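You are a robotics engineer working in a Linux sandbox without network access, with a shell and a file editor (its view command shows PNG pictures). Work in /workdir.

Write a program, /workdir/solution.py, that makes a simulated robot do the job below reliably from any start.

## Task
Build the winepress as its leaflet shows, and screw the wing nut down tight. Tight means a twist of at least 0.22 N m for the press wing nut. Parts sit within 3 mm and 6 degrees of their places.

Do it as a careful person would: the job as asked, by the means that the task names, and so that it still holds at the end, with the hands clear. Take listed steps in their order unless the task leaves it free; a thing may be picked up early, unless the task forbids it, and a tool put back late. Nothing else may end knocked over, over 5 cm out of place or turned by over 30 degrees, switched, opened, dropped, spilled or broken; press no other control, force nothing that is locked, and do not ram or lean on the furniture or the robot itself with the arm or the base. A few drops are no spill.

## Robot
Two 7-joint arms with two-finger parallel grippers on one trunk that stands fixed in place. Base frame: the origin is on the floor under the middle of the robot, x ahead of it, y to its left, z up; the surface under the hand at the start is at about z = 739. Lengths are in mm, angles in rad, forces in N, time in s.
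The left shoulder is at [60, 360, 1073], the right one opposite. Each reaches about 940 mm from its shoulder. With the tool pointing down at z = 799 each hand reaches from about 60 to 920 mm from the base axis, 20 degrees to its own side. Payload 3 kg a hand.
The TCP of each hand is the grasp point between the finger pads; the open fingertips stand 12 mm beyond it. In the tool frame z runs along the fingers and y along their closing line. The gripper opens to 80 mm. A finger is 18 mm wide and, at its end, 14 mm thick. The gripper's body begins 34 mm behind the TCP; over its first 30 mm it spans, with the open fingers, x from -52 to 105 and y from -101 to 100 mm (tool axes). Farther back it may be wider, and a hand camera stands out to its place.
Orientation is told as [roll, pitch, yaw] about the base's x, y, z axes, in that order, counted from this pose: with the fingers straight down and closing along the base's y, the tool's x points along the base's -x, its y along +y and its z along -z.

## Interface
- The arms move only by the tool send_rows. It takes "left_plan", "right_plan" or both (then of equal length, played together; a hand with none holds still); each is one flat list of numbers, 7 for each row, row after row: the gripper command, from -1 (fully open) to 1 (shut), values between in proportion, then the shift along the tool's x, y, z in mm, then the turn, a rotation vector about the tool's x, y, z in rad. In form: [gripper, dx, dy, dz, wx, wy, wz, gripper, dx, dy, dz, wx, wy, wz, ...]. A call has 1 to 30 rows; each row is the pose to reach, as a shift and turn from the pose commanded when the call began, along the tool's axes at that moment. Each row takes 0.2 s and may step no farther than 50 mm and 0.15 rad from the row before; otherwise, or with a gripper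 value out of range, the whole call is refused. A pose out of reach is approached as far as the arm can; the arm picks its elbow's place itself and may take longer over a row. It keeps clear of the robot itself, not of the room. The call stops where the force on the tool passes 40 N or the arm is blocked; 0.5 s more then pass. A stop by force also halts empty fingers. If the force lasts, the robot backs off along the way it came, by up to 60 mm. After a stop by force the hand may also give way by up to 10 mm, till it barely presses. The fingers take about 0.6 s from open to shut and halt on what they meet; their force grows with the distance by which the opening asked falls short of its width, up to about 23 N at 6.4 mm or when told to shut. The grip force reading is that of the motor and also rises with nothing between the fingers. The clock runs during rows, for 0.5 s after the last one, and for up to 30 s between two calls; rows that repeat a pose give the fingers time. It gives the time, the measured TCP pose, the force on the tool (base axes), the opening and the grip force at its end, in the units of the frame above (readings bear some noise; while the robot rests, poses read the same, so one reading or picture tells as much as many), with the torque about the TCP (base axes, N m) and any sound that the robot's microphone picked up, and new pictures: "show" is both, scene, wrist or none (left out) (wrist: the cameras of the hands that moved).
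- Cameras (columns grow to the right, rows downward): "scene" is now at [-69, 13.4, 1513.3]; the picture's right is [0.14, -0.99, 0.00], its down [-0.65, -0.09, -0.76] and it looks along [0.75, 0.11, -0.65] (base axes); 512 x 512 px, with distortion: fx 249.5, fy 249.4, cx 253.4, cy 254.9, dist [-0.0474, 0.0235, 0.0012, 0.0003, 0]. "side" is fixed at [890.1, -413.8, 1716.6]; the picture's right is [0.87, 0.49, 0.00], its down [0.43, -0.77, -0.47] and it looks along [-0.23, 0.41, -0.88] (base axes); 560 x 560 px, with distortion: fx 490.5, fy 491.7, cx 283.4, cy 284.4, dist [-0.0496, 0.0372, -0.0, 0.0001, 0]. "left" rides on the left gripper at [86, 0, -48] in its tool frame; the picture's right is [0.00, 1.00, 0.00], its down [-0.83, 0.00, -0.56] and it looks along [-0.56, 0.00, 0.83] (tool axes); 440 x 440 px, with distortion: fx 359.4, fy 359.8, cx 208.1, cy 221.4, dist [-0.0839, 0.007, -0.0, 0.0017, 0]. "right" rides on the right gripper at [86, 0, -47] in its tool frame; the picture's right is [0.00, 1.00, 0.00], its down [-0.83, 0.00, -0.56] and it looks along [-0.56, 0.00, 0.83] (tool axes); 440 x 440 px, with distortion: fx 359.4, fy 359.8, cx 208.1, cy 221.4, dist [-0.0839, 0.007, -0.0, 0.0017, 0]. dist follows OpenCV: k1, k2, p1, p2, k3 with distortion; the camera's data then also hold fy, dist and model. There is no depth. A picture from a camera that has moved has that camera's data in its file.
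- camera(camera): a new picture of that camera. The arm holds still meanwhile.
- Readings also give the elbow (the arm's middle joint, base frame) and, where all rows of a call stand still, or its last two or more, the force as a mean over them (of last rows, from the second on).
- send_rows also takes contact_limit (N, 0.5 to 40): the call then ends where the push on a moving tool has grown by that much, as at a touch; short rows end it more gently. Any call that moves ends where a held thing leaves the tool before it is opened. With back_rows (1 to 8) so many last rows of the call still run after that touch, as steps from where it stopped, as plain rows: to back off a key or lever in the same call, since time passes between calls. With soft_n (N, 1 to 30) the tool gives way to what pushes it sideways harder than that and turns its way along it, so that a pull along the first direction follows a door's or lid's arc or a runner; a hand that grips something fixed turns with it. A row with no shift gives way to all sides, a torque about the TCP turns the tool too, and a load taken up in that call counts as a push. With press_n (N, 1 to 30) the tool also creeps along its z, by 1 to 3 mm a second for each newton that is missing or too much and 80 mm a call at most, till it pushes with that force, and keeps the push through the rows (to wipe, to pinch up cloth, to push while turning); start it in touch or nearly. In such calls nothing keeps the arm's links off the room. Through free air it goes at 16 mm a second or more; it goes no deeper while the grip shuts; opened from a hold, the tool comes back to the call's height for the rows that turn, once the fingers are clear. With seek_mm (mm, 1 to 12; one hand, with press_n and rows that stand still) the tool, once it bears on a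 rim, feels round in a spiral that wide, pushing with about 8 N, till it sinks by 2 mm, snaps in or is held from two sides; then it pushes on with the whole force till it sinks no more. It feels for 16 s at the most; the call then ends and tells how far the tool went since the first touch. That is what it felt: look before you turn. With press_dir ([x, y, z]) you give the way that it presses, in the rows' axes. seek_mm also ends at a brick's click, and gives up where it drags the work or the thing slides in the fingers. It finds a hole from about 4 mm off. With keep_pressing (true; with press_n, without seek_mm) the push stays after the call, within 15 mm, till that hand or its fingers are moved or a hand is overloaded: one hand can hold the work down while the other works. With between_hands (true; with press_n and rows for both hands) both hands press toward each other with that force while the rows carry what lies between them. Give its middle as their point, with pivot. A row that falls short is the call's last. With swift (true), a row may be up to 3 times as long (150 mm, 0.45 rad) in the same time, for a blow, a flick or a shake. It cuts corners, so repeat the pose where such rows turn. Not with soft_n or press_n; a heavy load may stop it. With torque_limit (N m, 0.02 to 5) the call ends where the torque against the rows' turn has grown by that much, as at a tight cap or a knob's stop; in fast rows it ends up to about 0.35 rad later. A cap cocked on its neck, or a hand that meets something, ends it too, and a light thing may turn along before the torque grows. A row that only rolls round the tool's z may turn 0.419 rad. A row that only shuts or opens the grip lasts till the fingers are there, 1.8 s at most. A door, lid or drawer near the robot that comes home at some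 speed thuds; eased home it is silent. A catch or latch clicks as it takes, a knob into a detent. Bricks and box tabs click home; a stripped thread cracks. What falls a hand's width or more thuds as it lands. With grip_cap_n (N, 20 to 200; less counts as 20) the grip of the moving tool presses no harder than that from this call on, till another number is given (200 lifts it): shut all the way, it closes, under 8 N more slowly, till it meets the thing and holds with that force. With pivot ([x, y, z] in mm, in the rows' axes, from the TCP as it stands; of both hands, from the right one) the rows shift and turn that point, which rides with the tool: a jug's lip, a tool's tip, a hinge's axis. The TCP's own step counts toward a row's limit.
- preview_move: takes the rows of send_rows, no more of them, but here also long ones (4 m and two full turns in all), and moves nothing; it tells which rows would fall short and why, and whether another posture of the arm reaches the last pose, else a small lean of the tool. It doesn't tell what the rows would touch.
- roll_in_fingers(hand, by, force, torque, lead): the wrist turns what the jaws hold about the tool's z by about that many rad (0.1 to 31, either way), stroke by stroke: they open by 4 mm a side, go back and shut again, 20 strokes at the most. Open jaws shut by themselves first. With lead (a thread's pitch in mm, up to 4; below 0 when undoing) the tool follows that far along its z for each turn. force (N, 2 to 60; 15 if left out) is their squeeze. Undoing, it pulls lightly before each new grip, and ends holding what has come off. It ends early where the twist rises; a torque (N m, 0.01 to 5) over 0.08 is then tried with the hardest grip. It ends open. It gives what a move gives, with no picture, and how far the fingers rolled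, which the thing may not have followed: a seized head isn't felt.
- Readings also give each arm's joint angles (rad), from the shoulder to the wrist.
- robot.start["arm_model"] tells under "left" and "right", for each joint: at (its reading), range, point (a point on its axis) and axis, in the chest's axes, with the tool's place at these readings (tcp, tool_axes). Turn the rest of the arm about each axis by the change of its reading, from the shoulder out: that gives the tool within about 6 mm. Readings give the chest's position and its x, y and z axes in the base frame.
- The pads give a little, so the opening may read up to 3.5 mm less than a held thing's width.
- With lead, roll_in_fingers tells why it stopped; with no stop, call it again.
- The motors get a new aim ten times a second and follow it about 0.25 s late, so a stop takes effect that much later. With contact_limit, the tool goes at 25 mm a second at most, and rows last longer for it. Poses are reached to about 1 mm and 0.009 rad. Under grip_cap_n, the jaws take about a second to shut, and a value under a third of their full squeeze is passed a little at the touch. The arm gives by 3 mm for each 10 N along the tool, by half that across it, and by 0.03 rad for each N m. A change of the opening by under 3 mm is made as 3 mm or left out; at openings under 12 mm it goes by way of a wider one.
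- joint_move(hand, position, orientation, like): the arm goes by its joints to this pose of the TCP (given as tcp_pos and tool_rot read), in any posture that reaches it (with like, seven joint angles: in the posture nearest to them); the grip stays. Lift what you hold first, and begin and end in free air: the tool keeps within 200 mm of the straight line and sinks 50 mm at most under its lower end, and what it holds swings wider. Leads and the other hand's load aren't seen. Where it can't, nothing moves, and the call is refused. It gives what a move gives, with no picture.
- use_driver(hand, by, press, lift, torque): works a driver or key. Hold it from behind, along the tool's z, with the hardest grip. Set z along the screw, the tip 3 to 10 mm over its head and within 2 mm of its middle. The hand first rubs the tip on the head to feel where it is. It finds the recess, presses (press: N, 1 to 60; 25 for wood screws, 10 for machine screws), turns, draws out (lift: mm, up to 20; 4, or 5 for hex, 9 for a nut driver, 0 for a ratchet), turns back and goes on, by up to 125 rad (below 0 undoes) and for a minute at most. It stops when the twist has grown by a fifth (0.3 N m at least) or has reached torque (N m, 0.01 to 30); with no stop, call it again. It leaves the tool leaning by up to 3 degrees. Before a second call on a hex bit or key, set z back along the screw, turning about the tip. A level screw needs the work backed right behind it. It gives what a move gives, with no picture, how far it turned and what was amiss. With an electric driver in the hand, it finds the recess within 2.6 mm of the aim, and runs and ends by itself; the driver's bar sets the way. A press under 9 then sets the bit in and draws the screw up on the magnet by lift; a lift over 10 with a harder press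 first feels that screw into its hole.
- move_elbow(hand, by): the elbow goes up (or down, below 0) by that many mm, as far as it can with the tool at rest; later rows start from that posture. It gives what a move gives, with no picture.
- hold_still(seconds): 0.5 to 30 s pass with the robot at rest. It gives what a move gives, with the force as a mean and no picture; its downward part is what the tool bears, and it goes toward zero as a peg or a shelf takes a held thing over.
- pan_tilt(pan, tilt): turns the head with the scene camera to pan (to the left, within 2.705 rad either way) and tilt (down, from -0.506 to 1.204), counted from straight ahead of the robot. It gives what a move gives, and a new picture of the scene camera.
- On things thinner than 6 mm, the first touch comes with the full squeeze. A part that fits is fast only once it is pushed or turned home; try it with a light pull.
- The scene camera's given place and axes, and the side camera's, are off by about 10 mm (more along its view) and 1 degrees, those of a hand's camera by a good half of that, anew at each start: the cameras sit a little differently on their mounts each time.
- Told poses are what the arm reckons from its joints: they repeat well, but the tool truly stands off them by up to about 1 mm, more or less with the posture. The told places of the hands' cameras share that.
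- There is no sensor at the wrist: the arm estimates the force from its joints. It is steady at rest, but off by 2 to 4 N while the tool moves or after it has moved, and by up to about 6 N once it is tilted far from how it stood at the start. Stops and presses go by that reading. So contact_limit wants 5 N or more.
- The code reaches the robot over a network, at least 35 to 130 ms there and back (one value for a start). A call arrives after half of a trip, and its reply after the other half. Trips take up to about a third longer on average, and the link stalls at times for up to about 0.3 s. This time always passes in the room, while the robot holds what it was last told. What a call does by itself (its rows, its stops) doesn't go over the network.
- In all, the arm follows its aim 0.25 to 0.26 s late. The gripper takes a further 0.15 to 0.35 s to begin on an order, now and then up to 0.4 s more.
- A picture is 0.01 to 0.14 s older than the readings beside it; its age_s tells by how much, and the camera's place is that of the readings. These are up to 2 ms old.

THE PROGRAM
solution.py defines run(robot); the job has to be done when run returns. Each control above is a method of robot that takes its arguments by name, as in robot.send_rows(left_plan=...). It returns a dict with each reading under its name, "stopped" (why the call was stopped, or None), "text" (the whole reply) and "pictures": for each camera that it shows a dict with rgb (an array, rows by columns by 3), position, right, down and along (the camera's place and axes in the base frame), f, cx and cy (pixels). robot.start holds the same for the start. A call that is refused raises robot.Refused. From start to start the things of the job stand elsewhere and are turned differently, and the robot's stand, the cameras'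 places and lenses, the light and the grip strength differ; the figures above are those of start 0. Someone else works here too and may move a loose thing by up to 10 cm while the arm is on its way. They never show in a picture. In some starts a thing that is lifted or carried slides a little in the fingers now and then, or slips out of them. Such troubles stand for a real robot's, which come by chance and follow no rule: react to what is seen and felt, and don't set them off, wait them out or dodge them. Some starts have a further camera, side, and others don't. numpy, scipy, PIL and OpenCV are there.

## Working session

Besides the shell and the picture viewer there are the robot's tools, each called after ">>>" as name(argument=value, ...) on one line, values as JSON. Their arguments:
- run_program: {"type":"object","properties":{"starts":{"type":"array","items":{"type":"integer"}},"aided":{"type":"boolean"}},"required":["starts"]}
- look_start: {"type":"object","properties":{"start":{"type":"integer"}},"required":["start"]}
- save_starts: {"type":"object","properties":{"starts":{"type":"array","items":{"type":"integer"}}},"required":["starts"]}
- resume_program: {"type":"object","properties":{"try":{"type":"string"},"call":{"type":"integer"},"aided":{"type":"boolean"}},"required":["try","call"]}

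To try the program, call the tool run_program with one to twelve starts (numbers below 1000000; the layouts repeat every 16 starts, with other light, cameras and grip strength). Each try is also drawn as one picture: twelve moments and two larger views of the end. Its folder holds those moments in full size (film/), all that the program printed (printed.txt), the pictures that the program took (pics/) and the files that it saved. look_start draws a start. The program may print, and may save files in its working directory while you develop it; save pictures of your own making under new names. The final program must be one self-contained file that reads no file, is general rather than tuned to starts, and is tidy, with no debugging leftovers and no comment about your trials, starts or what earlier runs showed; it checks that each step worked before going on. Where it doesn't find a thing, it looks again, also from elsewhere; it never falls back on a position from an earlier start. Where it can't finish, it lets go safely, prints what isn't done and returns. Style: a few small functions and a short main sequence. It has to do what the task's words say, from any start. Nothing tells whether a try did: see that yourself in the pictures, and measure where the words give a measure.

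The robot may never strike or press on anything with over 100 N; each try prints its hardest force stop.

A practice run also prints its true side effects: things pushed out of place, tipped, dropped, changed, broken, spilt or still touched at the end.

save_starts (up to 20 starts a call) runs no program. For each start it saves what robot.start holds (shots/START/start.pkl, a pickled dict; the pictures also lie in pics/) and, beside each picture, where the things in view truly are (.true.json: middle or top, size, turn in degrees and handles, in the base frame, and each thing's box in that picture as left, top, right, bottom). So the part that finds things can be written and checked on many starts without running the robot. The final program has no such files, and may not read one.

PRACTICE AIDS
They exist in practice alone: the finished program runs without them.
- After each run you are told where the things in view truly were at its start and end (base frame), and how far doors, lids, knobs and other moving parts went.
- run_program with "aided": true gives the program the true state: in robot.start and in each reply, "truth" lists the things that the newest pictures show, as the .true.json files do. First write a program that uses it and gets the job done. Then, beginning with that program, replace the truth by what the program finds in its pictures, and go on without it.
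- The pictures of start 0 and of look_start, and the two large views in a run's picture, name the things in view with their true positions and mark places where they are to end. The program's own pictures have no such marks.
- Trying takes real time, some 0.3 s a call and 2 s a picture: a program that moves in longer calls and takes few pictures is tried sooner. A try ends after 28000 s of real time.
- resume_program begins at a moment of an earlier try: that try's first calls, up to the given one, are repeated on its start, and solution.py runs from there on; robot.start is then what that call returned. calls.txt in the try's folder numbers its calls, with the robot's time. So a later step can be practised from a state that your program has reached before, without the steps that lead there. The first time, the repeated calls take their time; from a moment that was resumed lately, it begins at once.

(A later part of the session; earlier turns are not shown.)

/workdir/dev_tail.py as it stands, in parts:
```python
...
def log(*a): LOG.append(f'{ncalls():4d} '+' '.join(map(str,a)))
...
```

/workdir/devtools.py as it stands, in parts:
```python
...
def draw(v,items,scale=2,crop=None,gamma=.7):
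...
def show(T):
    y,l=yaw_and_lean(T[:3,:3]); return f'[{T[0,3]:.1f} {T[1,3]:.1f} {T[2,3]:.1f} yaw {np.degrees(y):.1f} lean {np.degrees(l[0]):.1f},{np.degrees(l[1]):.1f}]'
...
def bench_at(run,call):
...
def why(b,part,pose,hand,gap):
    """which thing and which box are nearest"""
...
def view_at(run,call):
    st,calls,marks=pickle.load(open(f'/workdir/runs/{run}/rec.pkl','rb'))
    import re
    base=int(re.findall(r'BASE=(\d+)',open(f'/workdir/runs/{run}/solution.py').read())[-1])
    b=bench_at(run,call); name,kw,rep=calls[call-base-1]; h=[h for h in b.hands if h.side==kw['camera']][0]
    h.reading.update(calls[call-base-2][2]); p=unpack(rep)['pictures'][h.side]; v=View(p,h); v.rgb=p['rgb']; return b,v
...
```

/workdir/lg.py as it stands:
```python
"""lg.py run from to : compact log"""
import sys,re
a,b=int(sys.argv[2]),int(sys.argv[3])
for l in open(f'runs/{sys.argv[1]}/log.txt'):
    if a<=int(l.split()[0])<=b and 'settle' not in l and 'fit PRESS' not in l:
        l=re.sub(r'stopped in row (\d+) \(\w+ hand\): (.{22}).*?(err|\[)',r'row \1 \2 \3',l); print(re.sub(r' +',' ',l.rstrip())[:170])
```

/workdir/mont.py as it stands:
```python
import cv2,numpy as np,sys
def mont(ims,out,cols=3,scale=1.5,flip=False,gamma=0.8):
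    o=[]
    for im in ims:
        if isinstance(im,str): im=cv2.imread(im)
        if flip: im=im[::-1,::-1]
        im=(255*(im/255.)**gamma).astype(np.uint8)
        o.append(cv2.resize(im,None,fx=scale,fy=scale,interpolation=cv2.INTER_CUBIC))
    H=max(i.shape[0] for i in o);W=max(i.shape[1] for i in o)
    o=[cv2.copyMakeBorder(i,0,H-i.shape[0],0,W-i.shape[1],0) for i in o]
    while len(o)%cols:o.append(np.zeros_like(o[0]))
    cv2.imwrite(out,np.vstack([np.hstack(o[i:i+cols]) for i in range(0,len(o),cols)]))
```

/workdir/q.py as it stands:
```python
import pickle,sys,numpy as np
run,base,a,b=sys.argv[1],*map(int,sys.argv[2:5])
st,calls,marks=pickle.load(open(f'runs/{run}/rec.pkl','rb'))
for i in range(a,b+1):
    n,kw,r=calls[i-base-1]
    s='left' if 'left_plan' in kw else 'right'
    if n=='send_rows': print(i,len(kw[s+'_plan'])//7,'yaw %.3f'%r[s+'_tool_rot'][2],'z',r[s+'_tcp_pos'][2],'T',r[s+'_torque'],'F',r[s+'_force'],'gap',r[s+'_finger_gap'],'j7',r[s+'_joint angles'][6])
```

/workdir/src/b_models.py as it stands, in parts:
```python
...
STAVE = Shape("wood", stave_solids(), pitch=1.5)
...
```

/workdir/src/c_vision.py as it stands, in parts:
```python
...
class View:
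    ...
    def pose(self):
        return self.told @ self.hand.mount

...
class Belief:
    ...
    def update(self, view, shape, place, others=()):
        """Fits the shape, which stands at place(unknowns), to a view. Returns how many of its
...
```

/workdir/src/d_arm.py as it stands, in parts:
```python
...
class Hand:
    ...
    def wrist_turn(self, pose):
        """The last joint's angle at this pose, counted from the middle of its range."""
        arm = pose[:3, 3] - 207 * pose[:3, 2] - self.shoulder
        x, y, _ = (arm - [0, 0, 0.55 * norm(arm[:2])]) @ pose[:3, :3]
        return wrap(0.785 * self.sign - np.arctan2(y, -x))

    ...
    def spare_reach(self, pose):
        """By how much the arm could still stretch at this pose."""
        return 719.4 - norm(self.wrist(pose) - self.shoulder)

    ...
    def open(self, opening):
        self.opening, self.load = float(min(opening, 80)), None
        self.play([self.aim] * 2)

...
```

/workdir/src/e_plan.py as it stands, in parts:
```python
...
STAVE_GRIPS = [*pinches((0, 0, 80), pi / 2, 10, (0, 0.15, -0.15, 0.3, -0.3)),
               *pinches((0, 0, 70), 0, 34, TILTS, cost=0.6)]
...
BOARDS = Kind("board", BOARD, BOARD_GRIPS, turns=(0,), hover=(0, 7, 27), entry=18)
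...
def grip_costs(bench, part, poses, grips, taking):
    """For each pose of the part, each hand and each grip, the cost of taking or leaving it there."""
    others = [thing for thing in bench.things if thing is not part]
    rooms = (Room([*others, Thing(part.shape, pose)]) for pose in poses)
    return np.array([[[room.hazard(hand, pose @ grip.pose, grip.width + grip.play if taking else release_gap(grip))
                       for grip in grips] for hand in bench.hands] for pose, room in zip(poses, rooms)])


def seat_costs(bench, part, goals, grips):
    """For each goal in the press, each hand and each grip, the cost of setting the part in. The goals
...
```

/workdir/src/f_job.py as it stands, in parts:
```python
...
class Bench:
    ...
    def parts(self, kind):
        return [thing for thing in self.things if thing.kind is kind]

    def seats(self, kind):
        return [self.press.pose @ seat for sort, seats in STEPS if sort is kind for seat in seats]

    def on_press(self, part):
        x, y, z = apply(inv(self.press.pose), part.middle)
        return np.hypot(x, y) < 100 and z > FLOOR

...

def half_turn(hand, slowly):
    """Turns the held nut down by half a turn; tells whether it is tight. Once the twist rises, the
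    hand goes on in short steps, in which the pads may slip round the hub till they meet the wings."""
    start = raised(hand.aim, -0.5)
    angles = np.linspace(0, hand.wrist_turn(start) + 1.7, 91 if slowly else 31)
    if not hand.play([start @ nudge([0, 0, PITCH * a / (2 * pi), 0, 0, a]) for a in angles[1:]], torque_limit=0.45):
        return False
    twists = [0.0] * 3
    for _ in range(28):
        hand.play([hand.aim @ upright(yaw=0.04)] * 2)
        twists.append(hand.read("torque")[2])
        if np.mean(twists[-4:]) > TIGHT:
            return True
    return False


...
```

>>> run_program(starts=[20,21,23,24,27,30], aided=true)

```text
start 20: the program ran to its end; ended at 1590 s after 1088 calls; force stops 0; side effects: none; picture: runs/024_start20/film.png
truly, at the start (base frame, mm): press stave middle [563.0, 287.0, 798.0], turned 1.0 degrees; press stave middle [613.0, 288.0, 798.0], turned 1.0 degrees; press stave middle [663.0, 289.0, 798.0], turned 1.0 degrees; press stave middle [713.0, 290.0, 798.0], turned 1.0 degrees; press stave middle [762.0, 291.0, 798.0], turned 1.0 degrees; press stave middle [580.0, -77.0, 798.0], turned -6.0 degrees; press stave middle [630.0, -81.0, 798.0], turned -6.0 degrees; press stave middle [680.0, -86.0, 798.0], turned -6.0 degrees; press stave middle [729.0, -91.0, 798.0], turned -6.0 degrees; press stave middle [779.0, -96.0, 798.0], turned -6.0 degrees; press hoop middle [699.0, 491.0, 747.0], turned -10.0 degrees; half moon board middle [602.0, -229.0, 756.0], turned -77.0 degrees; half moon board middle [691.0, -243.0, 756.0], turned -85.0 degrees; notched press block middle [821.0, -165.0, 754.0], turned -10.0 degrees; notched press block middle [828.0, -220.0, 754.0], turned 1.0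 degrees; notched press block middle [827.0, -282.0, 754.0], turned 5.0 degrees
truly, at the end (base frame, mm): press stave middle [699.0, 35.0, 844.0], turned 72.0 degrees; press stave middle [776.0, 60.0, 844.0], turned -36.0 degrees; press stave middle [789.0, 101.0, 844.0], turned 0.0 degrees; press stave middle [664.0, 141.0, 844.0], turned -36.0 degrees; press stave middle [741.0, 166.0, 844.0], turned 72.0 degrees; press stave middle [664.0, 60.0, 844.0], turned 36.0 degrees; press stave middle [776.0, 141.0, 844.0], turned 36.0 degrees; press stave middle [651.0, 100.0, 844.0], turned 0.0 degrees; press stave middle [699.0, 166.0, 844.0], turned -72.0 degrees; press stave middle [741.0, 35.0, 844.0], turned -72.0 degrees; press hoop middle [720.0, 102.0, 869.0], turned -90.0 degrees; half moon board middle [691.0, 100.0, 812.0], turned 90.0 degrees; half moon board middle [750.0, 100.0, 812.0], turned -90.0 degrees; notched press block middle [747.0, 101.0, 864.0], turned 89.0 degrees; notched press block middle [721.0, 74.0, 839.0], turned -1.0 degrees; notched press block middle [721.0, 126.0, 839.0], turned 0.0 degrees
The winepress is built and its wing nut is tight.

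start 21: the program ran to its end; ended at 1609 s after 1100 calls; force stops 1, the hardest at 40 N; side effects: none; picture: runs/024_start21/film.png
truly, at the start (base frame, mm): press stave middle [626.0, 307.0, 798.0], turned -9.0 degrees; press stave middle [675.0, 299.0, 798.0], turned -9.0 degrees; press stave middle [725.0, 291.0, 798.0], turned -9.0 degrees; press stave middle [774.0, 283.0, 798.0], turned -9.0 degrees; press stave middle [824.0, 275.0, 798.0], turned -9.0 degrees; press stave middle [662.0, -57.0, 798.0], turned -5.0 degrees; press stave middle [712.0, -61.0, 798.0], turned -5.0 degrees; press stave middle [762.0, -65.0, 798.0], turned -5.0 degrees; press stave middle [811.0, -69.0, 798.0], turned -5.0 degrees; press stave middle [861.0, -73.0, 798.0], turned -5.0 degrees; press hoop middle [719.0, 440.0, 747.0], turned 0.0 degrees; half moon board middle [575.0, -142.0, 756.0], turned -81.0 degrees; half moon board middle [673.0, -205.0, 756.0], turned -90.0 degrees; notched press block middle [798.0, -155.0, 754.0], turned -5.0 degrees; notched press block middle [783.0, -198.0, 754.0], turned -3.0 degrees; notched press block middle [844.0, -245.0, 754.0], turned 10.0 degrees
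truly, at the end (base frame, mm): press stave middle [699.0, 35.0, 844.0], turned 72.0 degrees; press stave middle [775.0, 59.0, 844.0], turned -36.0 degrees; press stave middle [776.0, 140.0, 844.0], turned 36.0 degrees; press stave middle [789.0, 100.0, 844.0], turned 0.0 degrees; press stave middle [664.0, 141.0, 844.0], turned -36.0 degrees; press stave middle [741.0, 166.0, 844.0], turned 72.0 degrees; press stave middle [651.0, 100.0, 844.0], turned 0.0 degrees; press stave middle [699.0, 166.0, 844.0], turned -73.0 degrees; press stave middle [664.0, 59.0, 844.0], turned 36.0 degrees; press stave middle [741.0, 35.0, 844.0], turned 108.0 degrees; press hoop middle [719.0, 99.0, 869.0], turned 91.0 degrees; half moon board middle [690.0, 100.0, 812.0], turned 90.0 degrees; half moon board middle [750.0, 100.0, 812.0], turned -90.0 degrees; notched press block middle [746.0, 101.0, 864.0], turned 89.0 degrees; notched press block middle [694.0, 100.0, 864.0], turned 90.0 degrees; notched press block middle [720.0, 74.0, 839.0], turned 0.0 degrees
The winepress is not finished: no way was found to take the wing nut to its place.

start 23: the program ran to its end; ended at 1649 s after 1130 calls; force stops 3, the hardest at 40 N; side effects: none; picture: runs/024_start23/film.png
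truly, at the start (base frame, mm): press stave middle [669.0, 298.0, 798.0], turned 3.0 degrees; press stave middle [718.0, 301.0, 798.0], turned 3.0 degrees; press stave middle [768.0, 304.0, 798.0], turned 3.0 degrees; press stave middle [818.0, 307.0, 798.0], turned 3.0 degrees; press stave middle [868.0, 310.0, 798.0], turned 3.0 degrees; press stave middle [658.0, -77.0, 798.0], turned 8.0 degrees; press stave middle [707.0, -70.0, 798.0], turned 8.0 degrees; press stave middle [757.0, -63.0, 798.0], turned 8.0 degrees; press stave middle [806.0, -56.0, 798.0], turned 8.0 degrees; press stave middle [856.0, -49.0, 798.0], turned 8.0 degrees; press hoop middle [662.0, 488.0, 747.0], turned -11.0 degrees; half moon board middle [571.0, -177.0, 756.0], turned -99.0 degrees; half moon board middle [680.0, -214.0, 756.0], turned -94.0 degrees; notched press block middle [821.0, -156.0, 754.0], turned -12.0 degrees; notched press block middle [833.0, -220.0, 754.0], turned 21.0 degrees; notched press block middle [781.0, -274.0, 754.0], turned 1.0 degrees
truly, at the end (base frame, mm): press stave middle [698.0, 35.0, 844.0], turned 72.0 degrees; press stave middle [776.0, 59.0, 844.0], turned -35.0 degrees; press stave middle [651.0, 100.0, 844.0], turned 0.0 degrees; press stave middle [699.0, 165.0, 844.0], turned -73.0 degrees; press stave middle [664.0, 140.0, 844.0], turned -36.0 degrees; press stave middle [789.0, 99.0, 844.0], turned 1.0 degrees; press stave middle [776.0, 141.0, 844.0], turned 36.0 degrees; press stave middle [741.0, 165.0, 844.0], turned 71.0 degrees; press stave middle [664.0, 60.0, 844.0], turned 36.0 degrees; press stave middle [741.0, 35.0, 844.0], turned 108.0 degrees; press hoop middle [720.0, 100.0, 869.0], turned -90.0 degrees; half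 moon board middle [691.0, 100.0, 812.0], turned 89.0 degrees; half moon board middle [750.0, 100.0, 812.0], turned -90.0 degrees; notched press block middle [747.0, 99.0, 864.0], turned 89.0 degrees; notched press block middle [721.0, 126.0, 839.0], turned 0.0 degrees; notched press block middle [720.0, 74.0, 839.0], turned -1.0 degrees
The winepress is built and its wing nut is tight.

start 24: the program ran to its end; ended at 2459 s after 1887 calls; force stops 0; side effects: gp nut is still touched; picture: runs/024_start24/film.png
truly, at the start (base frame, mm): press stave middle [598.0, 303.0, 798.0], turned -10.0 degrees; press stave middle [647.0, 295.0, 798.0], turned -10.0 degrees; press stave middle [697.0, 286.0, 798.0], turned -10.0 degrees; press stave middle [746.0, 278.0, 798.0], turned -10.0 degrees; press stave middle [795.0, 269.0, 798.0], turned -10.0 degrees; press stave middle [653.0, -106.0, 798.0], turned 15.0 degrees; press stave middle [701.0, -93.0, 798.0], turned 15.0 degrees; press stave middle [749.0, -80.0, 798.0], turned 15.0 degrees; press stave middle [798.0, -67.0, 798.0], turned 15.0 degrees; press stave middle [846.0, -54.0, 798.0], turned 15.0 degrees; press hoop middle [672.0, 461.0, 747.0], turned 14.0 degrees; half moon board middle [567.0, -137.0, 756.0], turned -96.0 degrees; half moon board middle [685.0, -215.0, 756.0], turned -90.0 degrees; notched press block middle [839.0, -183.0, 754.0], turned -3.0 degrees; notched press block middle [802.0, -232.0, 754.0], turned 3.0 degrees; notched press block middle [817.0, -274.0, 754.0], turned -6.0 degrees
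truly, at the end (base frame, mm): press stave middle [776.0, 60.0, 844.0], turned -36.0 degrees; press stave middle [665.0, 61.0, 844.0], turned 36.0 degrees; press stave middle [741.0, 165.0, 844.0], turned 72.0 degrees; press stave middle [651.0, 100.0, 844.0], turned 0.0 degrees; press stave middle [664.0, 141.0, 844.0], turned -36.0 degrees; press stave middle [789.0, 100.0, 844.0], turned 0.0 degrees; press stave middle [776.0, 141.0, 844.0], turned 36.0 degrees; press stave middle [699.0, 165.0, 844.0], turned -72.0 degrees; press stave middle [698.0, 34.0, 844.0], turned 73.0 degrees; press stave middle [741.0, 34.0, 844.0], turned 108.0 degrees; press hoop middle [720.0, 99.0, 869.0], turned 90.0 degrees; half moon board middle [750.0, 100.0, 812.0], turned -90.0 degrees; notched press block middle [746.0, 100.0, 864.0], turned 90.0 degrees; notched press block middle [694.0, 100.0, 864.0], turned -90.0 degrees; notched press block middle [720.0, 126.0, 839.0], turned 0.0 degrees; notched press block middle [720.0, 74.0, 839.0], turned 0.0 degrees
try_to:1406 try_to:1406 try_to:1406 try_to:1406 try_to:1406 try_to:1406 try_to:1406 try_to:1406 try_to:1406 try_to:1406 try_to:1406 try_to:1406 try_to:1406 try_to:1406 try_to:1406 try_to:1406 try_to:1406 try_to:1406 try_to:1406 try_to:1406 try_to:1406 try_to:1406 try_to:1406 try_to:1406 try_to:1406 try_to:1406 try_to:1406 try_to:1406 try_to:1406 try_to:1406 try_to:1406 try_to:1406 try_to:1406 try_to:1406 try_to:1406 try_to:1406 try_to:1406 try_to:1406 try_to:1406 try_to:1406 try_to:1406 try_to:1406 try_to:1406 try_to:1406 try_to:1406 try_to:1406 try_to:1406 try_to:1406 try_to:1406 try_to:1406 try_to:1406 try_to:1406 try_to:1406 try_to:1406 try_to:1406 try_to:1406 try_to:1406 try_to:1406 try_to:1406 try_to:1406 try_to:1406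 try_to:1406 try_to:1406 try_to:1406 try_to:1406 try_to:1406 try_to:1406 try_to:1406 try_to:1406 try_to:1406 try_to:1406 try_to:1406 try_to:1406 try_to:1406 try_to:1406 try_to:1406 try_to:1406 try_to:1406 try_to:1406 try_to:1406 try_to:1406 try_to:1406 try_to:1406 try_to:1406 try_to:1406 try_to:1406 try_to:1406 try_to:1406 try_to:1406 try_to:1406 try_to:1406 try_to:1406 try_to:1406 try_to:1406 try_to:1406 try_to:1406 try_to:1406 try_to:1406 try_to:1406 try_to:1406 try_to:1406 try_to:1406 try_to:1406 try_to:1406 try_to:1406 try_to:1406 try_to:1406 try_to:1406 try_to:1406 try_to:1406 try_to:1406 try_to:1406 try_to:1406 try_to:1406 try_to:1406 try_to:1406 try_to:1406 try_to:1406 try_to:1406 try_to:1406 try_to:1406 try_to:1406 try_to:1406 try_to:1406 try_to:1406 try_to:1406 try_to:1406 try_to:1406 try_to:1406 try_to:1406 try_to:1406 try_to:1406 try_to:1406 try_to:1406 try_to:1406 try_to:1406 try_to:1406 try_to:1406 try_to:1406 try_to:1406 try_to:1406 try_to:1406 try_to:1406 try_to:1406 try_to:1406 try_to:1406 try_to:1406 try_to:1406 try_to:1406 try_to:1406 try_to:1406 try_to:1406 try_to:1406 try_to:1406 try_to:1406 try_to:1406 try_to:1406 try_to:1406 try_to:1406 try_to:1406 try_to:1406 try_to:1406 try_to:1406 try_to:1406 try_to:1406 try_to:1406 try_to:1406 try_to:1406 try_to:1406 try_to:1406 try_to:1406 try_to:1406 try_to:1406 try_to:1406 try_to:1406 try_to:1406 try_to:1406 try_to:1406 try_to:1406 try_to:1406 try_to:1406 try_to:1406 try_to:1406 try_to:1406 try_to:1406 try_to:1406 try_to:1406 try_to:1406 try_to:1406 try_to:1406 try_to:1406 try_to:1406 try_to:1402 empty_hands:1385 set_aside:1321 put:1299 move:697 play:1556 play:681 call:1624 call:634 call:65 dump:181 _iterencode:435 _iterencode_dict:409 _iterencode_dict:409 _iterencode_list:319

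start 27: the program ran to its end; ended at 1726 s after 1155 calls; force stops 0; side effects: none; picture: runs/024_start27/film.png
truly, at the start (base frame, mm): press stave middle [610.0, 266.0, 798.0], turned -1.0 degrees; press stave middle [660.0, 265.0, 798.0], turned -1.0 degrees; press stave middle [710.0, 264.0, 798.0], turned -1.0 degrees; press stave middle [759.0, 263.0, 798.0], turned -1.0 degrees; press stave middle [809.0, 262.0, 798.0], turned -1.0 degrees; press stave middle [662.0, -59.0, 798.0], turned -9.0 degrees; press stave middle [711.0, -66.0, 798.0], turned -9.0 degrees; press stave middle [761.0, -74.0, 798.0], turned -9.0 degrees; press stave middle [810.0, -82.0, 798.0], turned -9.0 degrees; press stave middle [860.0, -89.0, 798.0], turned -9.0 degrees; press hoop middle [669.0, 474.0, 747.0], turned 9.0 degrees; half moon board middle [587.0, -242.0, 756.0], turned -82.0 degrees; half moon board middle [702.0, -227.0, 756.0], turned -86.0 degrees; notched press block middle [857.0, -177.0, 754.0], turned -7.0 degrees; notched press block middle [842.0, -236.0, 754.0], turned 4.0 degrees; notched press block middle [793.0, -285.0, 754.0], turned 0.0 degrees
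truly, at the end (base frame, mm): press stave middle [698.0, 35.0, 844.0], turned 73.0 degrees; press stave middle [776.0, 60.0, 844.0], turned -36.0 degrees; press stave middle [789.0, 100.0, 844.0], turned 0.0 degrees; press stave middle [741.0, 166.0, 844.0], turned 72.0 degrees; press stave middle [699.0, 166.0, 844.0], turned -72.0 degrees; press stave middle [776.0, 140.0, 844.0], turned 36.0 degrees; press stave middle [665.0, 141.0, 844.0], turned -36.0 degrees; press stave middle [651.0, 100.0, 844.0], turned 0.0 degrees; press stave middle [664.0, 60.0, 844.0], turned 37.0 degrees; press stave middle [741.0, 35.0, 844.0], turned 108.0 degrees; press hoop middle [720.0, 100.0, 869.0], turned 90.0 degrees; half moon board middle [691.0, 101.0, 812.0], turned 90.0 degrees; half moon board middle [750.0, 101.0, 812.0], turned -90.0 degrees; notched press block middle [747.0, 100.0, 864.0], turned -91.0 degrees; notched press block middle [721.0, 126.0, 839.0], turned 0.0 degrees; notched press block middle [720.0, 75.0, 839.0], turned 0.0 degrees
The winepress is built and its wing nut is tight.

start 30: the program ran to its end; ended at 137 s after 83 calls; force stops 0; side effects: none; picture: runs/024_start30/film.png
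truly, at the start (base frame, mm): press stave middle [589.0, 254.0, 798.0], turned 12.0 degrees; press stave middle [638.0, 264.0, 798.0], turned 12.0 degrees; press stave middle [687.0, 274.0, 798.0], turned 12.0 degrees; press stave middle [736.0, 284.0, 798.0], turned 12.0 degrees; press stave middle [785.0, 294.0, 798.0], turned 12.0 degrees; press stave middle [572.0, -105.0, 798.0], turned 11.0 degrees; press stave middle [621.0, -95.0, 798.0], turned 11.0 degrees; press stave middle [670.0, -85.0, 798.0], turned 11.0 degrees; press stave middle [719.0, -76.0, 798.0], turned 11.0 degrees; press stave middle [768.0, -66.0, 798.0], turned 11.0 degrees; press hoop middle [690.0, 456.0, 747.0], turned -9.0 degrees; half moon board middle [595.0, -215.0, 756.0], turned -90.0 degrees; half moon board middle [685.0, -222.0, 756.0], turned -91.0 degrees; notched press block middle [782.0, -177.0, 754.0], turned -12.0 degrees; notched press block middle [790.0, -222.0, 754.0], turned 0.0 degrees; notched press block middle [778.0, -288.0, 754.0], turned 1.0 degrees
truly, at the end (base frame, mm): press stave middle [589.0, 254.0, 798.0], turned 12.0 degrees; press stave middle [638.0, 264.0, 798.0], turned 12.0 degrees; press stave middle [687.0, 274.0, 798.0], turned 12.0 degrees; press stave middle [736.0, 284.0, 798.0], turned 12.0 degrees; press stave middle [785.0, 294.0, 798.0], turned 12.0 degrees; press stave middle [572.0, -105.0, 798.0], turned 11.0 degrees; press stave middle [621.0, -95.0, 798.0], turned 11.0 degrees; press stave middle [670.0, -85.0, 798.0], turned 11.0 degrees; press stave middle [719.0, -76.0, 798.0], turned 11.0 degrees; press stave middle [768.0, -66.0, 798.0], turned 11.0 degrees; press hoop middle [690.0, 456.0, 747.0], turned -9.0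 degrees; half moon board middle [595.0, -215.0, 756.0], turned -90.0 degrees; half moon board middle [750.0, 101.0, 812.0], turned -90.0 degrees; notched press block middle [782.0, -177.0, 754.0], turned -12.0 degrees; notched press block middle [790.0, -222.0, 754.0], turned 0.0 degrees; notched press block middle [778.0, -288.0, 754.0], turned 1.0 degrees
EXC ValueError('operands could not be broadcast together with shapes (0,) (20,) ') at run:1616 run:1497 fill:1420 try_to:1402 advance:1371 <genexpr>:1371 plan:989 <genexpr>:988 detour:974
```

```bash
cd /workdir && cat > an.py <<'E'
"""an.py run... : only the odd lines, each with its MOVE"""
import sys,re
for run in sys.argv[1:]:
    print('==',run); mv=None; n=0; last=None
    for l in open(f'runs/{run}/log.txt'):
        l=re.sub(r' +',' ',l.strip()); l=re.sub(r"dict_keys\(\['(\w+)'.*?\]\)|dict_keys\(\[\]\)",lambda m:(m.group(1) or '')[:7],l)
        l=re.sub(r'stopped in row (\d+) \(\w+ hand\): (.{22}).*?(err|\[)',r'row \1 \2 \3',l); l=re.sub(r' l-?0\.[0-4],-?0\.[0-4]','',l); l=re.sub(r'(\d\d\d)\.\d',r'\1',l)
        w=l.split()[1]
        if w=='MOVE': mv=l; continue
        low=w=='fit' and float(l.split()[3])<.55
        if w=='play' and 'contact' in l and mv and 'RELAY' in mv: continue
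        if (w.isupper() or w in('play','seek') or low or 'True' in l and w=='half_turn') :
            if mv: print(mv.split('->')[0][:100]); mv=None
            if l[4:]!=last and n<45: print('  ',l[:130]); n+=1
            last=l[4:]
E
python an.py 024_start20 024_start21 024_start23 024_start27 024_start30
```

```text
== 024_start20
342 MOVE stave left w10 tilt 0.30 [730 -91.5 748 y175] 
   365 SOUND heard: thud
   365 SLIPPED row 6 the held thing left th [729 -90.7 991 y85 l162,-15.1] 0.0
   392 HUNT stave 4 0.75 [730 -92.8 748 y174] 12
   392 RELOCATED (730 -92.9 797) [([730, -91.0, 798], -5.0, 0)] [([730, -91.0, 798], -5.0, 0)]
430 MOVE stave left w10 tilt 0.15 [762 292 749 y1] 
   450 HELD 0.75 (6.4 -0.4 4.9) (-0.1 4.2 0.0)
636 MOVE stave left w10 tilt 0.15 [612 288 749 y1] 
   648 SLIPPED row 4 the held thing left th [612 289 862 y-87 l-171,-6.2] 0.0
   672 HUNT stave 4 0.87 [612 288 748 y-178] 10
   672 RELOCATED (612 288 797) [([612, 288, 798], 2.0, 0)] [([613, 288, 798], 1.0, 0)]
835 MOVE wing nut right w30 tilt -0.20 [647 -376 739 y-148] 
   871 play right contact row 5 the force on the tool  err (-0.1 0.4 0.1) F (0.1 -0.5 -1.8) z 927
   1064 play left torque_ row 19 the torque grew by the err (0.2 -0.3 1.2) F (-2.1 1.2 2.8) z 916
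   1082 half_turn True 0.64
   1085 EMPTY_HANDS None
== 024_start21
85 MOVE board left w20.1 tilt 0.30 [545 -148 736 y-81] 
   91 fit BOARD 0.00 (1.2 0.1 0.0) (-0.0 0.0 0.0)
   118 HUNT board 4 0.86 [613 -194 738 y-79 l0.3,0.7] 13
   118 RELOCATED (642 -188 755) [([641, -186, 756], -79.0, 0)] [([641, -186, 756], -79.0, 0)]
440 MOVE stave right w10 tilt 0.30 [813 -69.1 746 y175] 
   462 HELD 0.86 (1.9 -1.5 -3.6) (0.4 -0.7 0.1)
476 MOVE stave left w10 tilt 0.15 [823 276 749 y171] 
   499 SLIPPED row 4 the held thing left th [823 274 942 y81 l169,-26.8] 0.0
   523 HUNT stave 4 0.71 [823 275 749 y172] 13
   523 RELOCATED (823 275 798) [([824, 275, 798], -9.0, 0)] [([824, 275, 798], -9.0, 0)]
552 MOVE stave left w10 tilt 0.30 [763 -65.0 746 y175] 
   576 HELD 0.81 (2.0 1.2 2.8) (-0.3 0.5 -0.2)
590 MOVE stave left w10 tilt 0.15 [713 -60.9 746 y175] 
   596 fit STAVE 0.54 (-1.2 1.5 0.5) (-0.0 0.0 0.3)
622 MOVE stave left w10 tilt 0.00 [774 284 749 y171] 
   648 HELD 0.75 (4.9 -0.3 0.8) (0.0 3.5 -0.0)
   658 play left contact row 4 the force on the tool  err (-0.0 0.0 13.3) F (2.4 0.2 0.8) z 904
   658 NOT IN 13.3
   662 HELD 0.72 (6.1 -1.1 1.0) (0.7 4.3 -0.2)
   665 HELD 0.64 (-4.5 -0.2 -1.6) (0.1 -3.0 0.1)
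   670 play left contact row 3 the force on the tool  err (0.1 -0.0 13.5) F (1.2 -0.3 2.3) z 904
   671 play left press_n None err (-3.1 0.0 -4.0) F (3.7 -1.7 8.6) z 900
   671 seek t: 975 left_tcp_pos: [786, 100, 900] left_tool_rot: [0.012, -0.028, -1.555] left_force: [3.7, -1.7, 8.6] left_mean force:
   671 NOT IN 9.5
   675 HELD 0.73 (3.2 1.9 -0.3) (-1.2 1.8 0.2)
   681 HELD 0.73 (-16.7 -0.6 -2.0) (0.1 -9.5 -0.0)
693 MOVE stave left w10 tilt 0.30 [663 -56.8 746 y175] 
   718 HELD 0.71 (4.9 -0.2 -2.4) (-0.3 0.9 -0.1)
933 MOVE wing nut right w30 tilt 0.20 [664 -335 739 y-25] 
   957 SOUND heard: thud, thud
   957 SLIPPED row 8 the held thing left th [703 -44.5 958 y-168 l-34.7,166] 0.0
   982 HUNT wing nut 4 0.39 [724 1.4 793 y11 l-85.1,-4.2] 11
   1073 HUNT wing nut 16 0.79 [544 -308 760 y-33 l-169,-55.4] 35
   1097 HUNT wing nut 4 0.85 [544 -308 760 y55 l-84.4,-158] 11
   1097 RELOCATED (544 -308 749) [] []
   1097 EMPTY_HANDS None
== 024_start23
82 MOVE board left w20.1 tilt 0.30 [543 -171 738 y-98] 
   91 fit BOARD 0.03 (8.2 -3.4 0.2) (-0.0 0.0 1.1)
   118 HUNT board 4 0.89 [587 -200 738 y-101 l0.3,0.7] 13
   118 RELOCATED (616 -206 755) [([614, -207, 756], -101, 0)] [([614, -207, 756], -101, 0)]
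446 MOVE stave left w10 tilt 0.15 [818 307 749 y-176] 
   473 HELD 0.81 (-0.6 -0.6 3.8) (-0.1 0.1 -0.0)
487 MOVE stave left w10 tilt 0.30 [757 -62.8 750 y-172] 
   502 SOUND heard: thud
   502 SLIPPED row 8 the held thing left th [757 -63.9 1032 y97 l161,22.1] 0.0
   529 HUNT stave 4 0.87 [757 -62.0 749 y-171] 11
   529 RELOCATED (757 -62.0 798) [([756, -62.0, 798], 8.0, 0)] [([756, -62.0, 798], 8.0, 0)]
742 MOVE hoop left w29 tilt 0.20 [662 487 739 y-11] 
   765 HELD 0.55 (4.1 0.3 3.0) (-0.5 1.1 1.5)
803 MOVE plate left w34 tilt 0.20 [869 438 739 y-75] 
   816 play left  row 2 the force on the tool  err (-1.2 -0.6 0.8) F (0.5 -0.6 0.9) z 760
   816 EMPTY_HANDS Stuck('the left arm stopped on its way: stopped in row 2 (left hand): the force on the tool passed its limit at 40
819 MOVE plate left w34 tilt 0.20 [868 438 738 y-75] 
   832 play left  row 2 the force on the tool  err (-0.7 0.2 0.9) F (2.1 1.5 0.5) z 760
   832 EMPTY_HANDS Stuck('the left arm stopped on its way: stopped in row 2 (left hand): the force on the tool passed its limit at 40
835 MOVE plate left w34 tilt 0.20 [868 439 738 y-75] 
   849 play left  row 2 the force on the tool  err (-0.7 0.2 1.8) F (0.1 0.9 1.8) z 760
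   865 play left contact row 13 the force on the tool  err (0.2 -0.6 0.5) F (1.2 1.6 -2.2) z 900
870 MOVE wing nut right w30 tilt -0.20 [601 -348 739 y-161] 
   1111 play left torque_ row 27 the torque grew by the err (-0.4 0.3 1.6) F (2.5 1.4 2.8) z 916
   1124 half_turn True 0.67
   1127 EMPTY_HANDS None
== 024_start27
50 MOVE board right w20.1 tilt 0.40 [672 -230 738 y-86] 
   66 SOUND heard: thud
   66 SLIPPED row 9 the held thing left th [700 -254 985 y-87 l-156,-10.0] 0.0
   90 HUNT board 4 0.89 [658 -236 737 y-83] 14
   90 RELOCATED (687 -233 754) [] [([688, -232, 756], -83.0, 0)]
322 MOVE block left w20.2 tilt 0.30 [631 -241 738 y177] 
   344 SLIPPED row 4 the held thing left th [607 -237 780 y176 l9.6,162] 0.0
   371 HUNT block 4 0.87 [629 -240 738 y176] 11
   371 RELOCATED (629 -240 753) [([630, -239, 754], -4.0, 0)] [([630, -239, 754], -4.0, 0)]
587 MOVE stave left w10 tilt 0.15 [760 263 749 y179] 
   610 HELD 0.79 (5.1 -1.1 4.1) (-0.1 2.6 -0.1)
724 MOVE stave left w10 tilt 0.15 [610 266 749 y179] 
   735 SLIPPED row 4 the held thing left th [609 267 862 y-91 l-171,3.8] 0.0
   759 HUNT stave 4 0.84 [532 292 742 y-91 l-83.5,1.2] 11
   759 RELOCATED (533 340 747) [([533, 340, 749], 89.0, 84)] []
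906 MOVE wing nut right w30 tilt -0.20 [730 -382 739 y-160] 
   941 play right contact row 5 the force on the tool  err (0.3 0.4 2.1) F (-0.3 -2.0 -1.8) z 928
   1127 play left torque_ row 24 the torque grew by the err (0.1 -1.2 0.7) F (-3.9 -0.8 -1.7) z 916
   1149 half_turn True 0.97
   1152 EMPTY_HANDS None
== 024_start30
50 MOVE board right w20.1 tilt 0.30 [656 -220 738 y-91] 
   83 EXC ValueError('operands could not be broadcast together with shapes (0,) (20,) ') at run:1616 run:1497 fill:1420 try_to:1402 a
```

```bash
cd /workdir && python an.py 024_start24 | cut -c1-150 | head -32; python q.py 024_start23 0 812 817 | cut -c1-130; python lg.py 024_start23 803 819
```

```text
== 024_start24
157 MOVE block right w30 tilt 0.20 RELAY [802 -233 739 y-177] 
   174 SLIPPED row 6 the held thing left th [590 -19.7 793 y-91 l-168,1.6] 0.0
   198 HUNT block 4 0.91 [594 -15.9 738 y168] 12
   198 RELOCATED (594 -15.9 753) [] [([593, -16.0, 754], -12.0, 0)]
729 MOVE plate left w34 tilt 0.20 [865 456 740 y50] 
   744 SLIPPED row 4 the held thing left th [865 456 779 y-160 l-57.7,158] 0.0
   769 HUNT plate 4 0.84 [865 457 738 y-33] 15
   769 RELOCATED (865 457 749) [] []
769 MOVE plate left w34 tilt 0.20 [865 457 738 y-33] 
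   785 SOUND heard: thud
   785 SLIPPED row 8 the held thing left th [863 457 965 y171 l17.2,167] 0.0
   810 HUNT plate 4 0.86 [863 451 738 y-27 l-0.5,-0.4] 13
   810 RELOCATED (863 451 749) [] []
810 MOVE plate left w34 tilt 0.20 [863 451 738 y-27 l-0.5,-0.4] 
   834 HELD 0.81 (-2.1 0.4 5.8) (-0.1 -2.5 -0.0)
848 MOVE wing nut right w30 tilt 0.20 [654 -323 739 y148] 
   872 play right  it fell short err (-14.4 -86.7 -0.4) F (0.2 0.9 -1.6) z 957
   872 EMPTY_HANDS Stuck('the right arm stopped on its way: it fell short')
   872 ASIDE
   886 play right contact row 4 the force on the tool  err (1.0 -0.7 4.6) F (0.7 -0.2 -0.4) z 756
891 MOVE wing nut right w30 tilt 0.20 [830 -220 740 y180] 
   912 play right  it fell short err (47.4 -136 -0.3) F (1.9 -0.5 -1.1) z 958
   912 EMPTY_HANDS Stuck('the right arm stopped on its way: it fell short')
   912 ASIDE
   913 play right  it fell short err (0.1 -1.4 -9.7) F (-0.5 0.5 -2.7) z 968
   913 EMPTY_HANDS Stuck('the right arm stopped on its way: it fell short')
   913 ASIDE
   914 play right  it fell short err (0.3 -1.0 -9.9) F (-0.6 0.8 -1.3) z 979
   914 EMPTY_HANDS Stuck('the right arm stopped on its way: it fell short')
   914 ASIDE
   915 play right  it fell short err (0.5 -2.5 -11.0) F (0.1 2.2 -1.3) z 988
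812 2 yaw -2.871 z 787.9 T [0.15, 0.14, 0.09] F [1.7, -0.8, 1.4] gap 47.9 j7 -3.11
813 2 yaw -2.880 z 787.5 T [0.01, -0.18, 0.17] F [0.6, -1.2, 1.5] gap 47.9 j7 -3.122
814 2 yaw -2.880 z 787.7 T [-0.02, -0.12, 0.14] F [0.5, -1.1, 1.4] gap 47.9 j7 -3.122
815 8 yaw -2.880 z 761.1 T [0.02, -0.01, 0.18] F [0.1, -1.1, 0.9] gap 47.9 j7 -3.114
816 2 yaw -2.880 z 760.3 T [0.11, -0.13, 0.24] F [0.5, -0.6, 0.9] gap 47.9 j7 -3.114
817 2 yaw -2.880 z 760.3 T [0.1, -0.13, 0.23] F [0.5, -0.6, 1.0] gap 47.9 j7 -3.114
 803 fit HOOP 0.75 (-0.3 -0.5 -0.2) (-0.4 0.1 0.4)
 803 stands [-0.3 -0.5 121.8 y-90 l-0.4,0.1] ([720.0, 100.0, 869.0], -90.0, 0)
 803 MOVE plate left w34 tilt 0.20 [869.2 438.7 739.1 y-75 l-0.0,-0.0] -> [720.2 99.8 879.2 y-90 l-0.1,-0.1]
 809 fit PLATE 0.74 (-0.5 0.0 -0.7) (-0.1 0.0 0.2)
 816 play left dict_keys([]) row 2 the force on the tool err (-1.2 -0.6 0.8) F (0.5 -0.6 0.9) z 760.3
 816 EMPTY_HANDS Stuck('the left arm stopped on its way: stopped in row 2 (left hand): the force on the tool passed its limit at 40 N (the readings are from after the sto
 819 MOVE plate left w34 tilt 0.20 [868.6 438.7 738.4 y-75 l-0.1,0.0] -> [720.2 99.8 879.2 y-90 l-0.1,-0.1]
```

```bash
cd /workdir && python - <<'E'
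from devtools import *
st,calls,marks=pickle.load(open('runs/024_start24/rec.pkl','rb'))
b=bench_at('024_start24',850); h=b.hands[1]
for c in (871,872,911,912,913):
    n,kw,r=calls[c-1]; h.reading.update(r); P=h.pose
    print(c,len(kw['right_plan'])//7,r['right_tcp_pos'],r['right_tool_rot'],r['right_joint angles'],r['right_elbow'],round(h.spare_reach(P),1),round(h.wrist_turn(P),2))
    if c in(872,912): print([l for l in r['text'].split('\n') if ':' not in l[:25] or 'short' in l or 'reach' in l])
print([j['range'] for j in st['arm_model']['right']['joints']] if 'joints' in st['arm_model']['right'] else st['arm_model']['right'])
E
```

```text
871 9 [654.3, -323.2, 957.4] [0.002, 0.199, 2.574] [2.016, -0.728, -1.801, 2.068, -1.059, 0.998, -1.82] [229.0, -528.1, 1296.0] 237.5 1.62
872 12 [704.3, 12.0, 957.8] [0.004, 0.195, 3.026] [2.855, -1.398, -1.567, 1.391, -1.587, 1.541, -1.918] [381.9, -368.0, 1128.1] 89.2 1.62
['right hand out of reach, approached as far as the arm can: row 9 (row 9: joint 1 at its end (1 is at the shoulder); short by 10.0 mm and 0.017 rad)', "right joints allow a turn about the tool's z of: [3.84, -1.571]"]
911 9 [831.0, -220.4, 958.0] [0.004, 0.194, 3.136] [2.625, -1.304, -1.74, 1.194, -1.381, 1.367, -2.477] [368.1, -442.1, 1142.9] 57.4 2.14
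912 10 [767.2, -37.3, 958.6] [-0.001, 0.199, 3.137] [2.855, -1.428, -1.564, 1.222, -1.599, 1.508, -2.196] [383.1, -369.0, 1119.1] 61.6 1.85
['right hand out of reach, approached as far as the arm can: row 6 (row 6: joint 1 at its end (1 is at the shoulder); short by 32.0 mm and 0.0 rad)', "right joints allow a turn about the tool's z of: [4.189, -1.396]"]
913 4 [767.3, -38.7, 968.9] [-0.003, 0.199, 3.137] [2.855, -1.414, -1.557, 1.216, -1.588, 1.518, -2.201] [382.9, -369.0, 1123.8] 61.1 1.86
{'at': [0.27122, -0.24714, 0.13282, 2.32216, 0.03718, 1.06448, 0.38205], 'range': [[-2.86234, 2.86234], [-1.72788, 1.72788], [-2.86234, 2.86234], [0.10472, 3.03687], [-2.86234, 2.86234], [-0.57596, 3.12414], [-3.64774, 2.07694]], 'point': [[60.0, -360.0, 0.0], [60.0, -360.0, 0.0], [-14.5, -380.7, 306.4], [59.0, -348.9, 326.4], [406.6, -206.0, 212.4], [406.6, -206.0, 212.4], [488.3, -173.1, 105.4]], 'axis': [[0.0, 0.0, 1.0], [-0.2679, 0.9635, 0.0], [-0.2356, -0.0655, 0.9696], [-0.3893, 0.9205, -0.0324], [0.8116, 0.3262, -0.4847], [-0.3729, 0.9279, 0.0], [0.0003, 0.0002, -1.0]], 'slides': [False, False, False, False, False, False, False], 'tcp': [488.3, -173.1, 5.4], 'tool_axes': [[-1.0, 0.0, -0.0003], [0.0, 1.0, 0.0002], [0.0003, 0.0002, -1.0]]}
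```

```bash
cd /workdir && cat > js.py <<'E'
import pickle,sys,numpy as np
np.set_printoptions(precision=2,suppress=True,linewidth=170)
for run in sys.argv[1:]:
    st,calls,marks=pickle.load(open(f'runs/{run}/rec.pkl','rb'))
    for s in('left','right'):
        R=[(i+1,r) for i,(n,kw,r) in enumerate(calls[:1100]) if isinstance(r,dict) and s+'_joint angles' in r]
        J=np.array([r[s+'_joint angles'] for i,r in R]); P=np.array([r[s+'_tcp_pos'] for i,r in R])
        far=np.hypot(P[:,0]-60,P[:,1]-(360 if s=='left' else -360))>640
        br=np.sign(J[far,1]); idx=np.array([i for i,r in R])[far]
        flips=[int(idx[k]) for k in range(1,len(br)) if br[k]!=br[k-1]]
        print(run[4:],s[0],'first',br[0],'flips',flips[:8],'min',J.min(0)[:6],'max',J.max(0)[:6])
E
python js.py 021_start19 024_start{20,21,23,24,27} 018_start22
```

```text
start19 l first 1.0 flips [] min [-0.26 -0.73 -0.83  0.67 -0.56  0.28] max [1.04 1.27 0.49 2.59 1.02 1.75]
start19 r first 1.0 flips [424, 787] min [-2.49 -1.07 -0.07  0.82 -1.8   0.13] max [0.82 1.24 2.52 2.59 0.97 1.71]
start20 l first 1.0 flips [] min [-0.73 -0.55 -0.47  0.77 -0.77  0.28] max [0.73 1.26 0.97 2.6  0.65 1.75]
start20 r first 1.0 flips [374] min [-2.4  -1.11 -0.14  0.8  -0.93  0.33] max [0.86 1.27 2.5  2.59 1.34 1.72]
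start21 l first 1.0 flips [1065] min [-0.17 -0.83 -2.18  0.64 -0.73  0.13] max [2.5  1.44 0.43 2.59 0.87 1.74]
start21 r first 1.0 flips [] min [-0.36 -0.57 -0.61  0.82 -0.82  0.22] max [0.96 1.23 0.67 2.59 0.91 1.72]
start23 l first 1.0 flips [] min [-0.37 -0.95 -0.99  0.47 -0.78  0.28] max [1.06 1.26 0.76 2.6  1.05 1.75]
start23 r first 1.0 flips [] min [-0.53 -0.57 -0.56  0.75 -0.74  0.06] max [0.86 1.24 0.66 2.6  0.92 1.72]
start24 l first 1.0 flips [] min [-0.11 -0.68 -1.51  0.76 -0.89 -0.2 ] max [1.19 1.28 0.36 2.59 1.37 1.75]
start24 r first 1.0 flips [872] min [-0.15 -1.57 -2.22  0.62 -1.6   0.27] max [2.88 1.26 0.43 2.59 1.17 1.72]
start27 l first 1.0 flips [] min [-0.46 -0.58 -1.08  0.77 -0.9  -0.1 ] max [1.67 1.28 0.74 2.59 1.22 1.75]
start27 r first 1.0 flips [] min [-2.5  -0.59 -0.15  0.84 -1.16  0.36] max [0.86 1.34 2.3  2.59 0.9  1.72]
start22 l first 1.0 flips [] min [-0.17 -0.87 -0.95  0.65 -0.7  -0.2 ] max [1.18 1.44 0.42 2.59 0.9  1.74]
start22 r first 1.0 flips [] min [-0.7  -0.49 -0.11  0.77 -1.09  0.19] max [0.83 1.28 0.81 2.59 0.28 1.72]
```

```bash
cd /workdir
python - <<'E'
from devtools import *
b=bench_at('024_start30',83); p=[x for x in b.parts(BOARDS) if not b.on_press(x)][0]; seat=b.seats(BOARDS)[1]
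g=BOARDS.grips
print(show(p.pose))
A=grip_costs(b,p,[p.pose],g,True)[0]; S=seat_costs(b,p,[seat],g)[0]
print(A.round(1)); print(S.round(1)); print(np.array([x.cost for x in g]).round(1))
for k in (0,3,6,13): print(why(b,p,p.pose@g[k].pose,b.hands[1],34),'|',why(b,p,seat@g[k].pose,b.hands[1],26))
E
cat > v1.py <<'E'
from devtools import *
ims=[]
for c in (648,651,662,675,681):
    try: b,v=view_at('024_start21',c)
    except Exception as e: print(c,e); continue
    g=[g for g in STAVE_GRIPS if g.width==10 and abs(g.pose[2,0])<.01][0]
    im=draw(v,[(STAVE,v.tool@inv(g.pose))],2); ims.append(im[150:750,290:590])
cv2.imwrite('v.png',np.hstack(ims))
E
python v1.py; python lg.py 024_start21 622 693
```

```text
[566.0 -214.1 738.7 yaw -90.0 lean 0.0,0.0]
[[inf inf inf inf inf inf inf inf inf inf inf inf inf inf inf inf inf inf inf inf]
 [ 0.  0.  0. inf inf inf inf inf inf  0. inf  0. inf  0.  0.  0. inf  0. inf inf]]
[[0.6 0.6 1.1 0.6 0.6 1.1 inf inf inf inf inf inf inf inf inf inf inf inf inf inf]
 [inf inf inf 1.4 1.4 1.9 inf inf inf inf inf inf inf inf inf inf inf inf inf inf]]
[0.2 0.3 0.4 0.2 0.3 0.4 0.5 0.7 0.7 0.8 0.9 0.9 1.1 0.5 0.7 0.7 0.8 0.9 0.9 1.1]
20.2 BLOCK box3 reach 260/270 wrist -2.24 | 2.6 PRESS box3 reach -32/-32 wrist -0.03
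0.0 STAVE box9 reach 218/225 wrist 0.21 | 2.6 PRESS box0 reach 68/71 wrist -2.69
0.0 STAVE box10 reach 246/254 wrist -2.62 | 0.0 PRESS box0 reach 23/24 wrist 0.16
20.2 BLOCK box0 reach 246/254 wrist 0.52 | 0.0 PRESS box3 reach 23/24 wrist -2.98
 622 fit STAVE 0.82 (-0.6 -0.3 1.7) (0.2 0.5 0.4)
 622 stands [-69.6 -0.3 57.7 y-180 l0.2,0.5] ([651.0, 100.0, 844.0], 0.0, 0)
 622 MOVE stave left w10 tilt 0.00 [774.5 284.7 749.2 y171 l0.1,0.0] -> [789.4 100.2 794.7 y-180 l-0.0,0.0]
 628 fit STAVE 0.67 (-0.3 0.1 0.4) (0.0 0.0 0.2)
 639 gap 9.2 force 23.6
 645 held 0.70 (0.0 0.4 -2.1) (-0.5 -1.7 -0.2)
 648 HELD 0.75 (4.9 -0.3 0.8) (0.0 3.5 -0.0)
 651 held 0.68 (-2.7 0.3 1.4) (0.0 -0.7 0.1)
 658 play left dict_keys(['contact_limit']) row 4 the force on the tool err (-0.0 0.0 13.3) F (2.4 0.2 0.8) z 904.8
 658 NOT IN 13.3
 662 HELD 0.72 (6.1 -1.1 1.0) (0.7 4.3 -0.2)
 665 HELD 0.64 (-4.5 -0.2 -1.6) (0.1 -3.0 0.1)
 668 held 0.66 (-1.4 0.1 0.3) (-0.1 -1.0 0.0)
 670 play left dict_keys(['contact_limit']) row 3 the force on the tool err (0.1 -0.0 13.5) F (1.2 -0.3 2.3) z 904.7
 671 play left dict_keys(['press_n', 'seek_mm', 'press_dir']) None err (-3.1 0.0 -4.0) F (3.7 -1.7 8.6) z 900.7
 671 seek t: 975.7 left_tcp_pos: [786.0, 100.3, 900.7] left_tool_rot: [0.012, -0.028, -1.555] left_force: [3.7, -1.7, 8.6] left_mean force: [1.05, 1.45, 9.14] left_torque
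 671 NOT IN 9.5
 675 HELD 0.73 (3.2 1.9 -0.3) (-1.2 1.8 0.2)
 678 held 0.69 (2.9 0.6 -0.1) (-0.4 1.5 -0.1)
 681 HELD 0.73 (-16.7 -0.6 -2.0) (0.1 -9.5 -0.0)
 688 set_in 0.4
 693 fit STAVE 0.73 (-0.1 1.0 2.4) (-0.3 0.1 -0.1)
 693 stands [68.9 1.0 58.4 y180 l-0.3,0.1] ([789.0, 100.0, 844.0], 0.0, 0)
 693 MOVE stave left w10 tilt 0.30 [663.9 -56.8 746.3 y175 l0.1,-0.0] -> [741.6 165.7 794.6 y-108 l-0.0,0.0]
```

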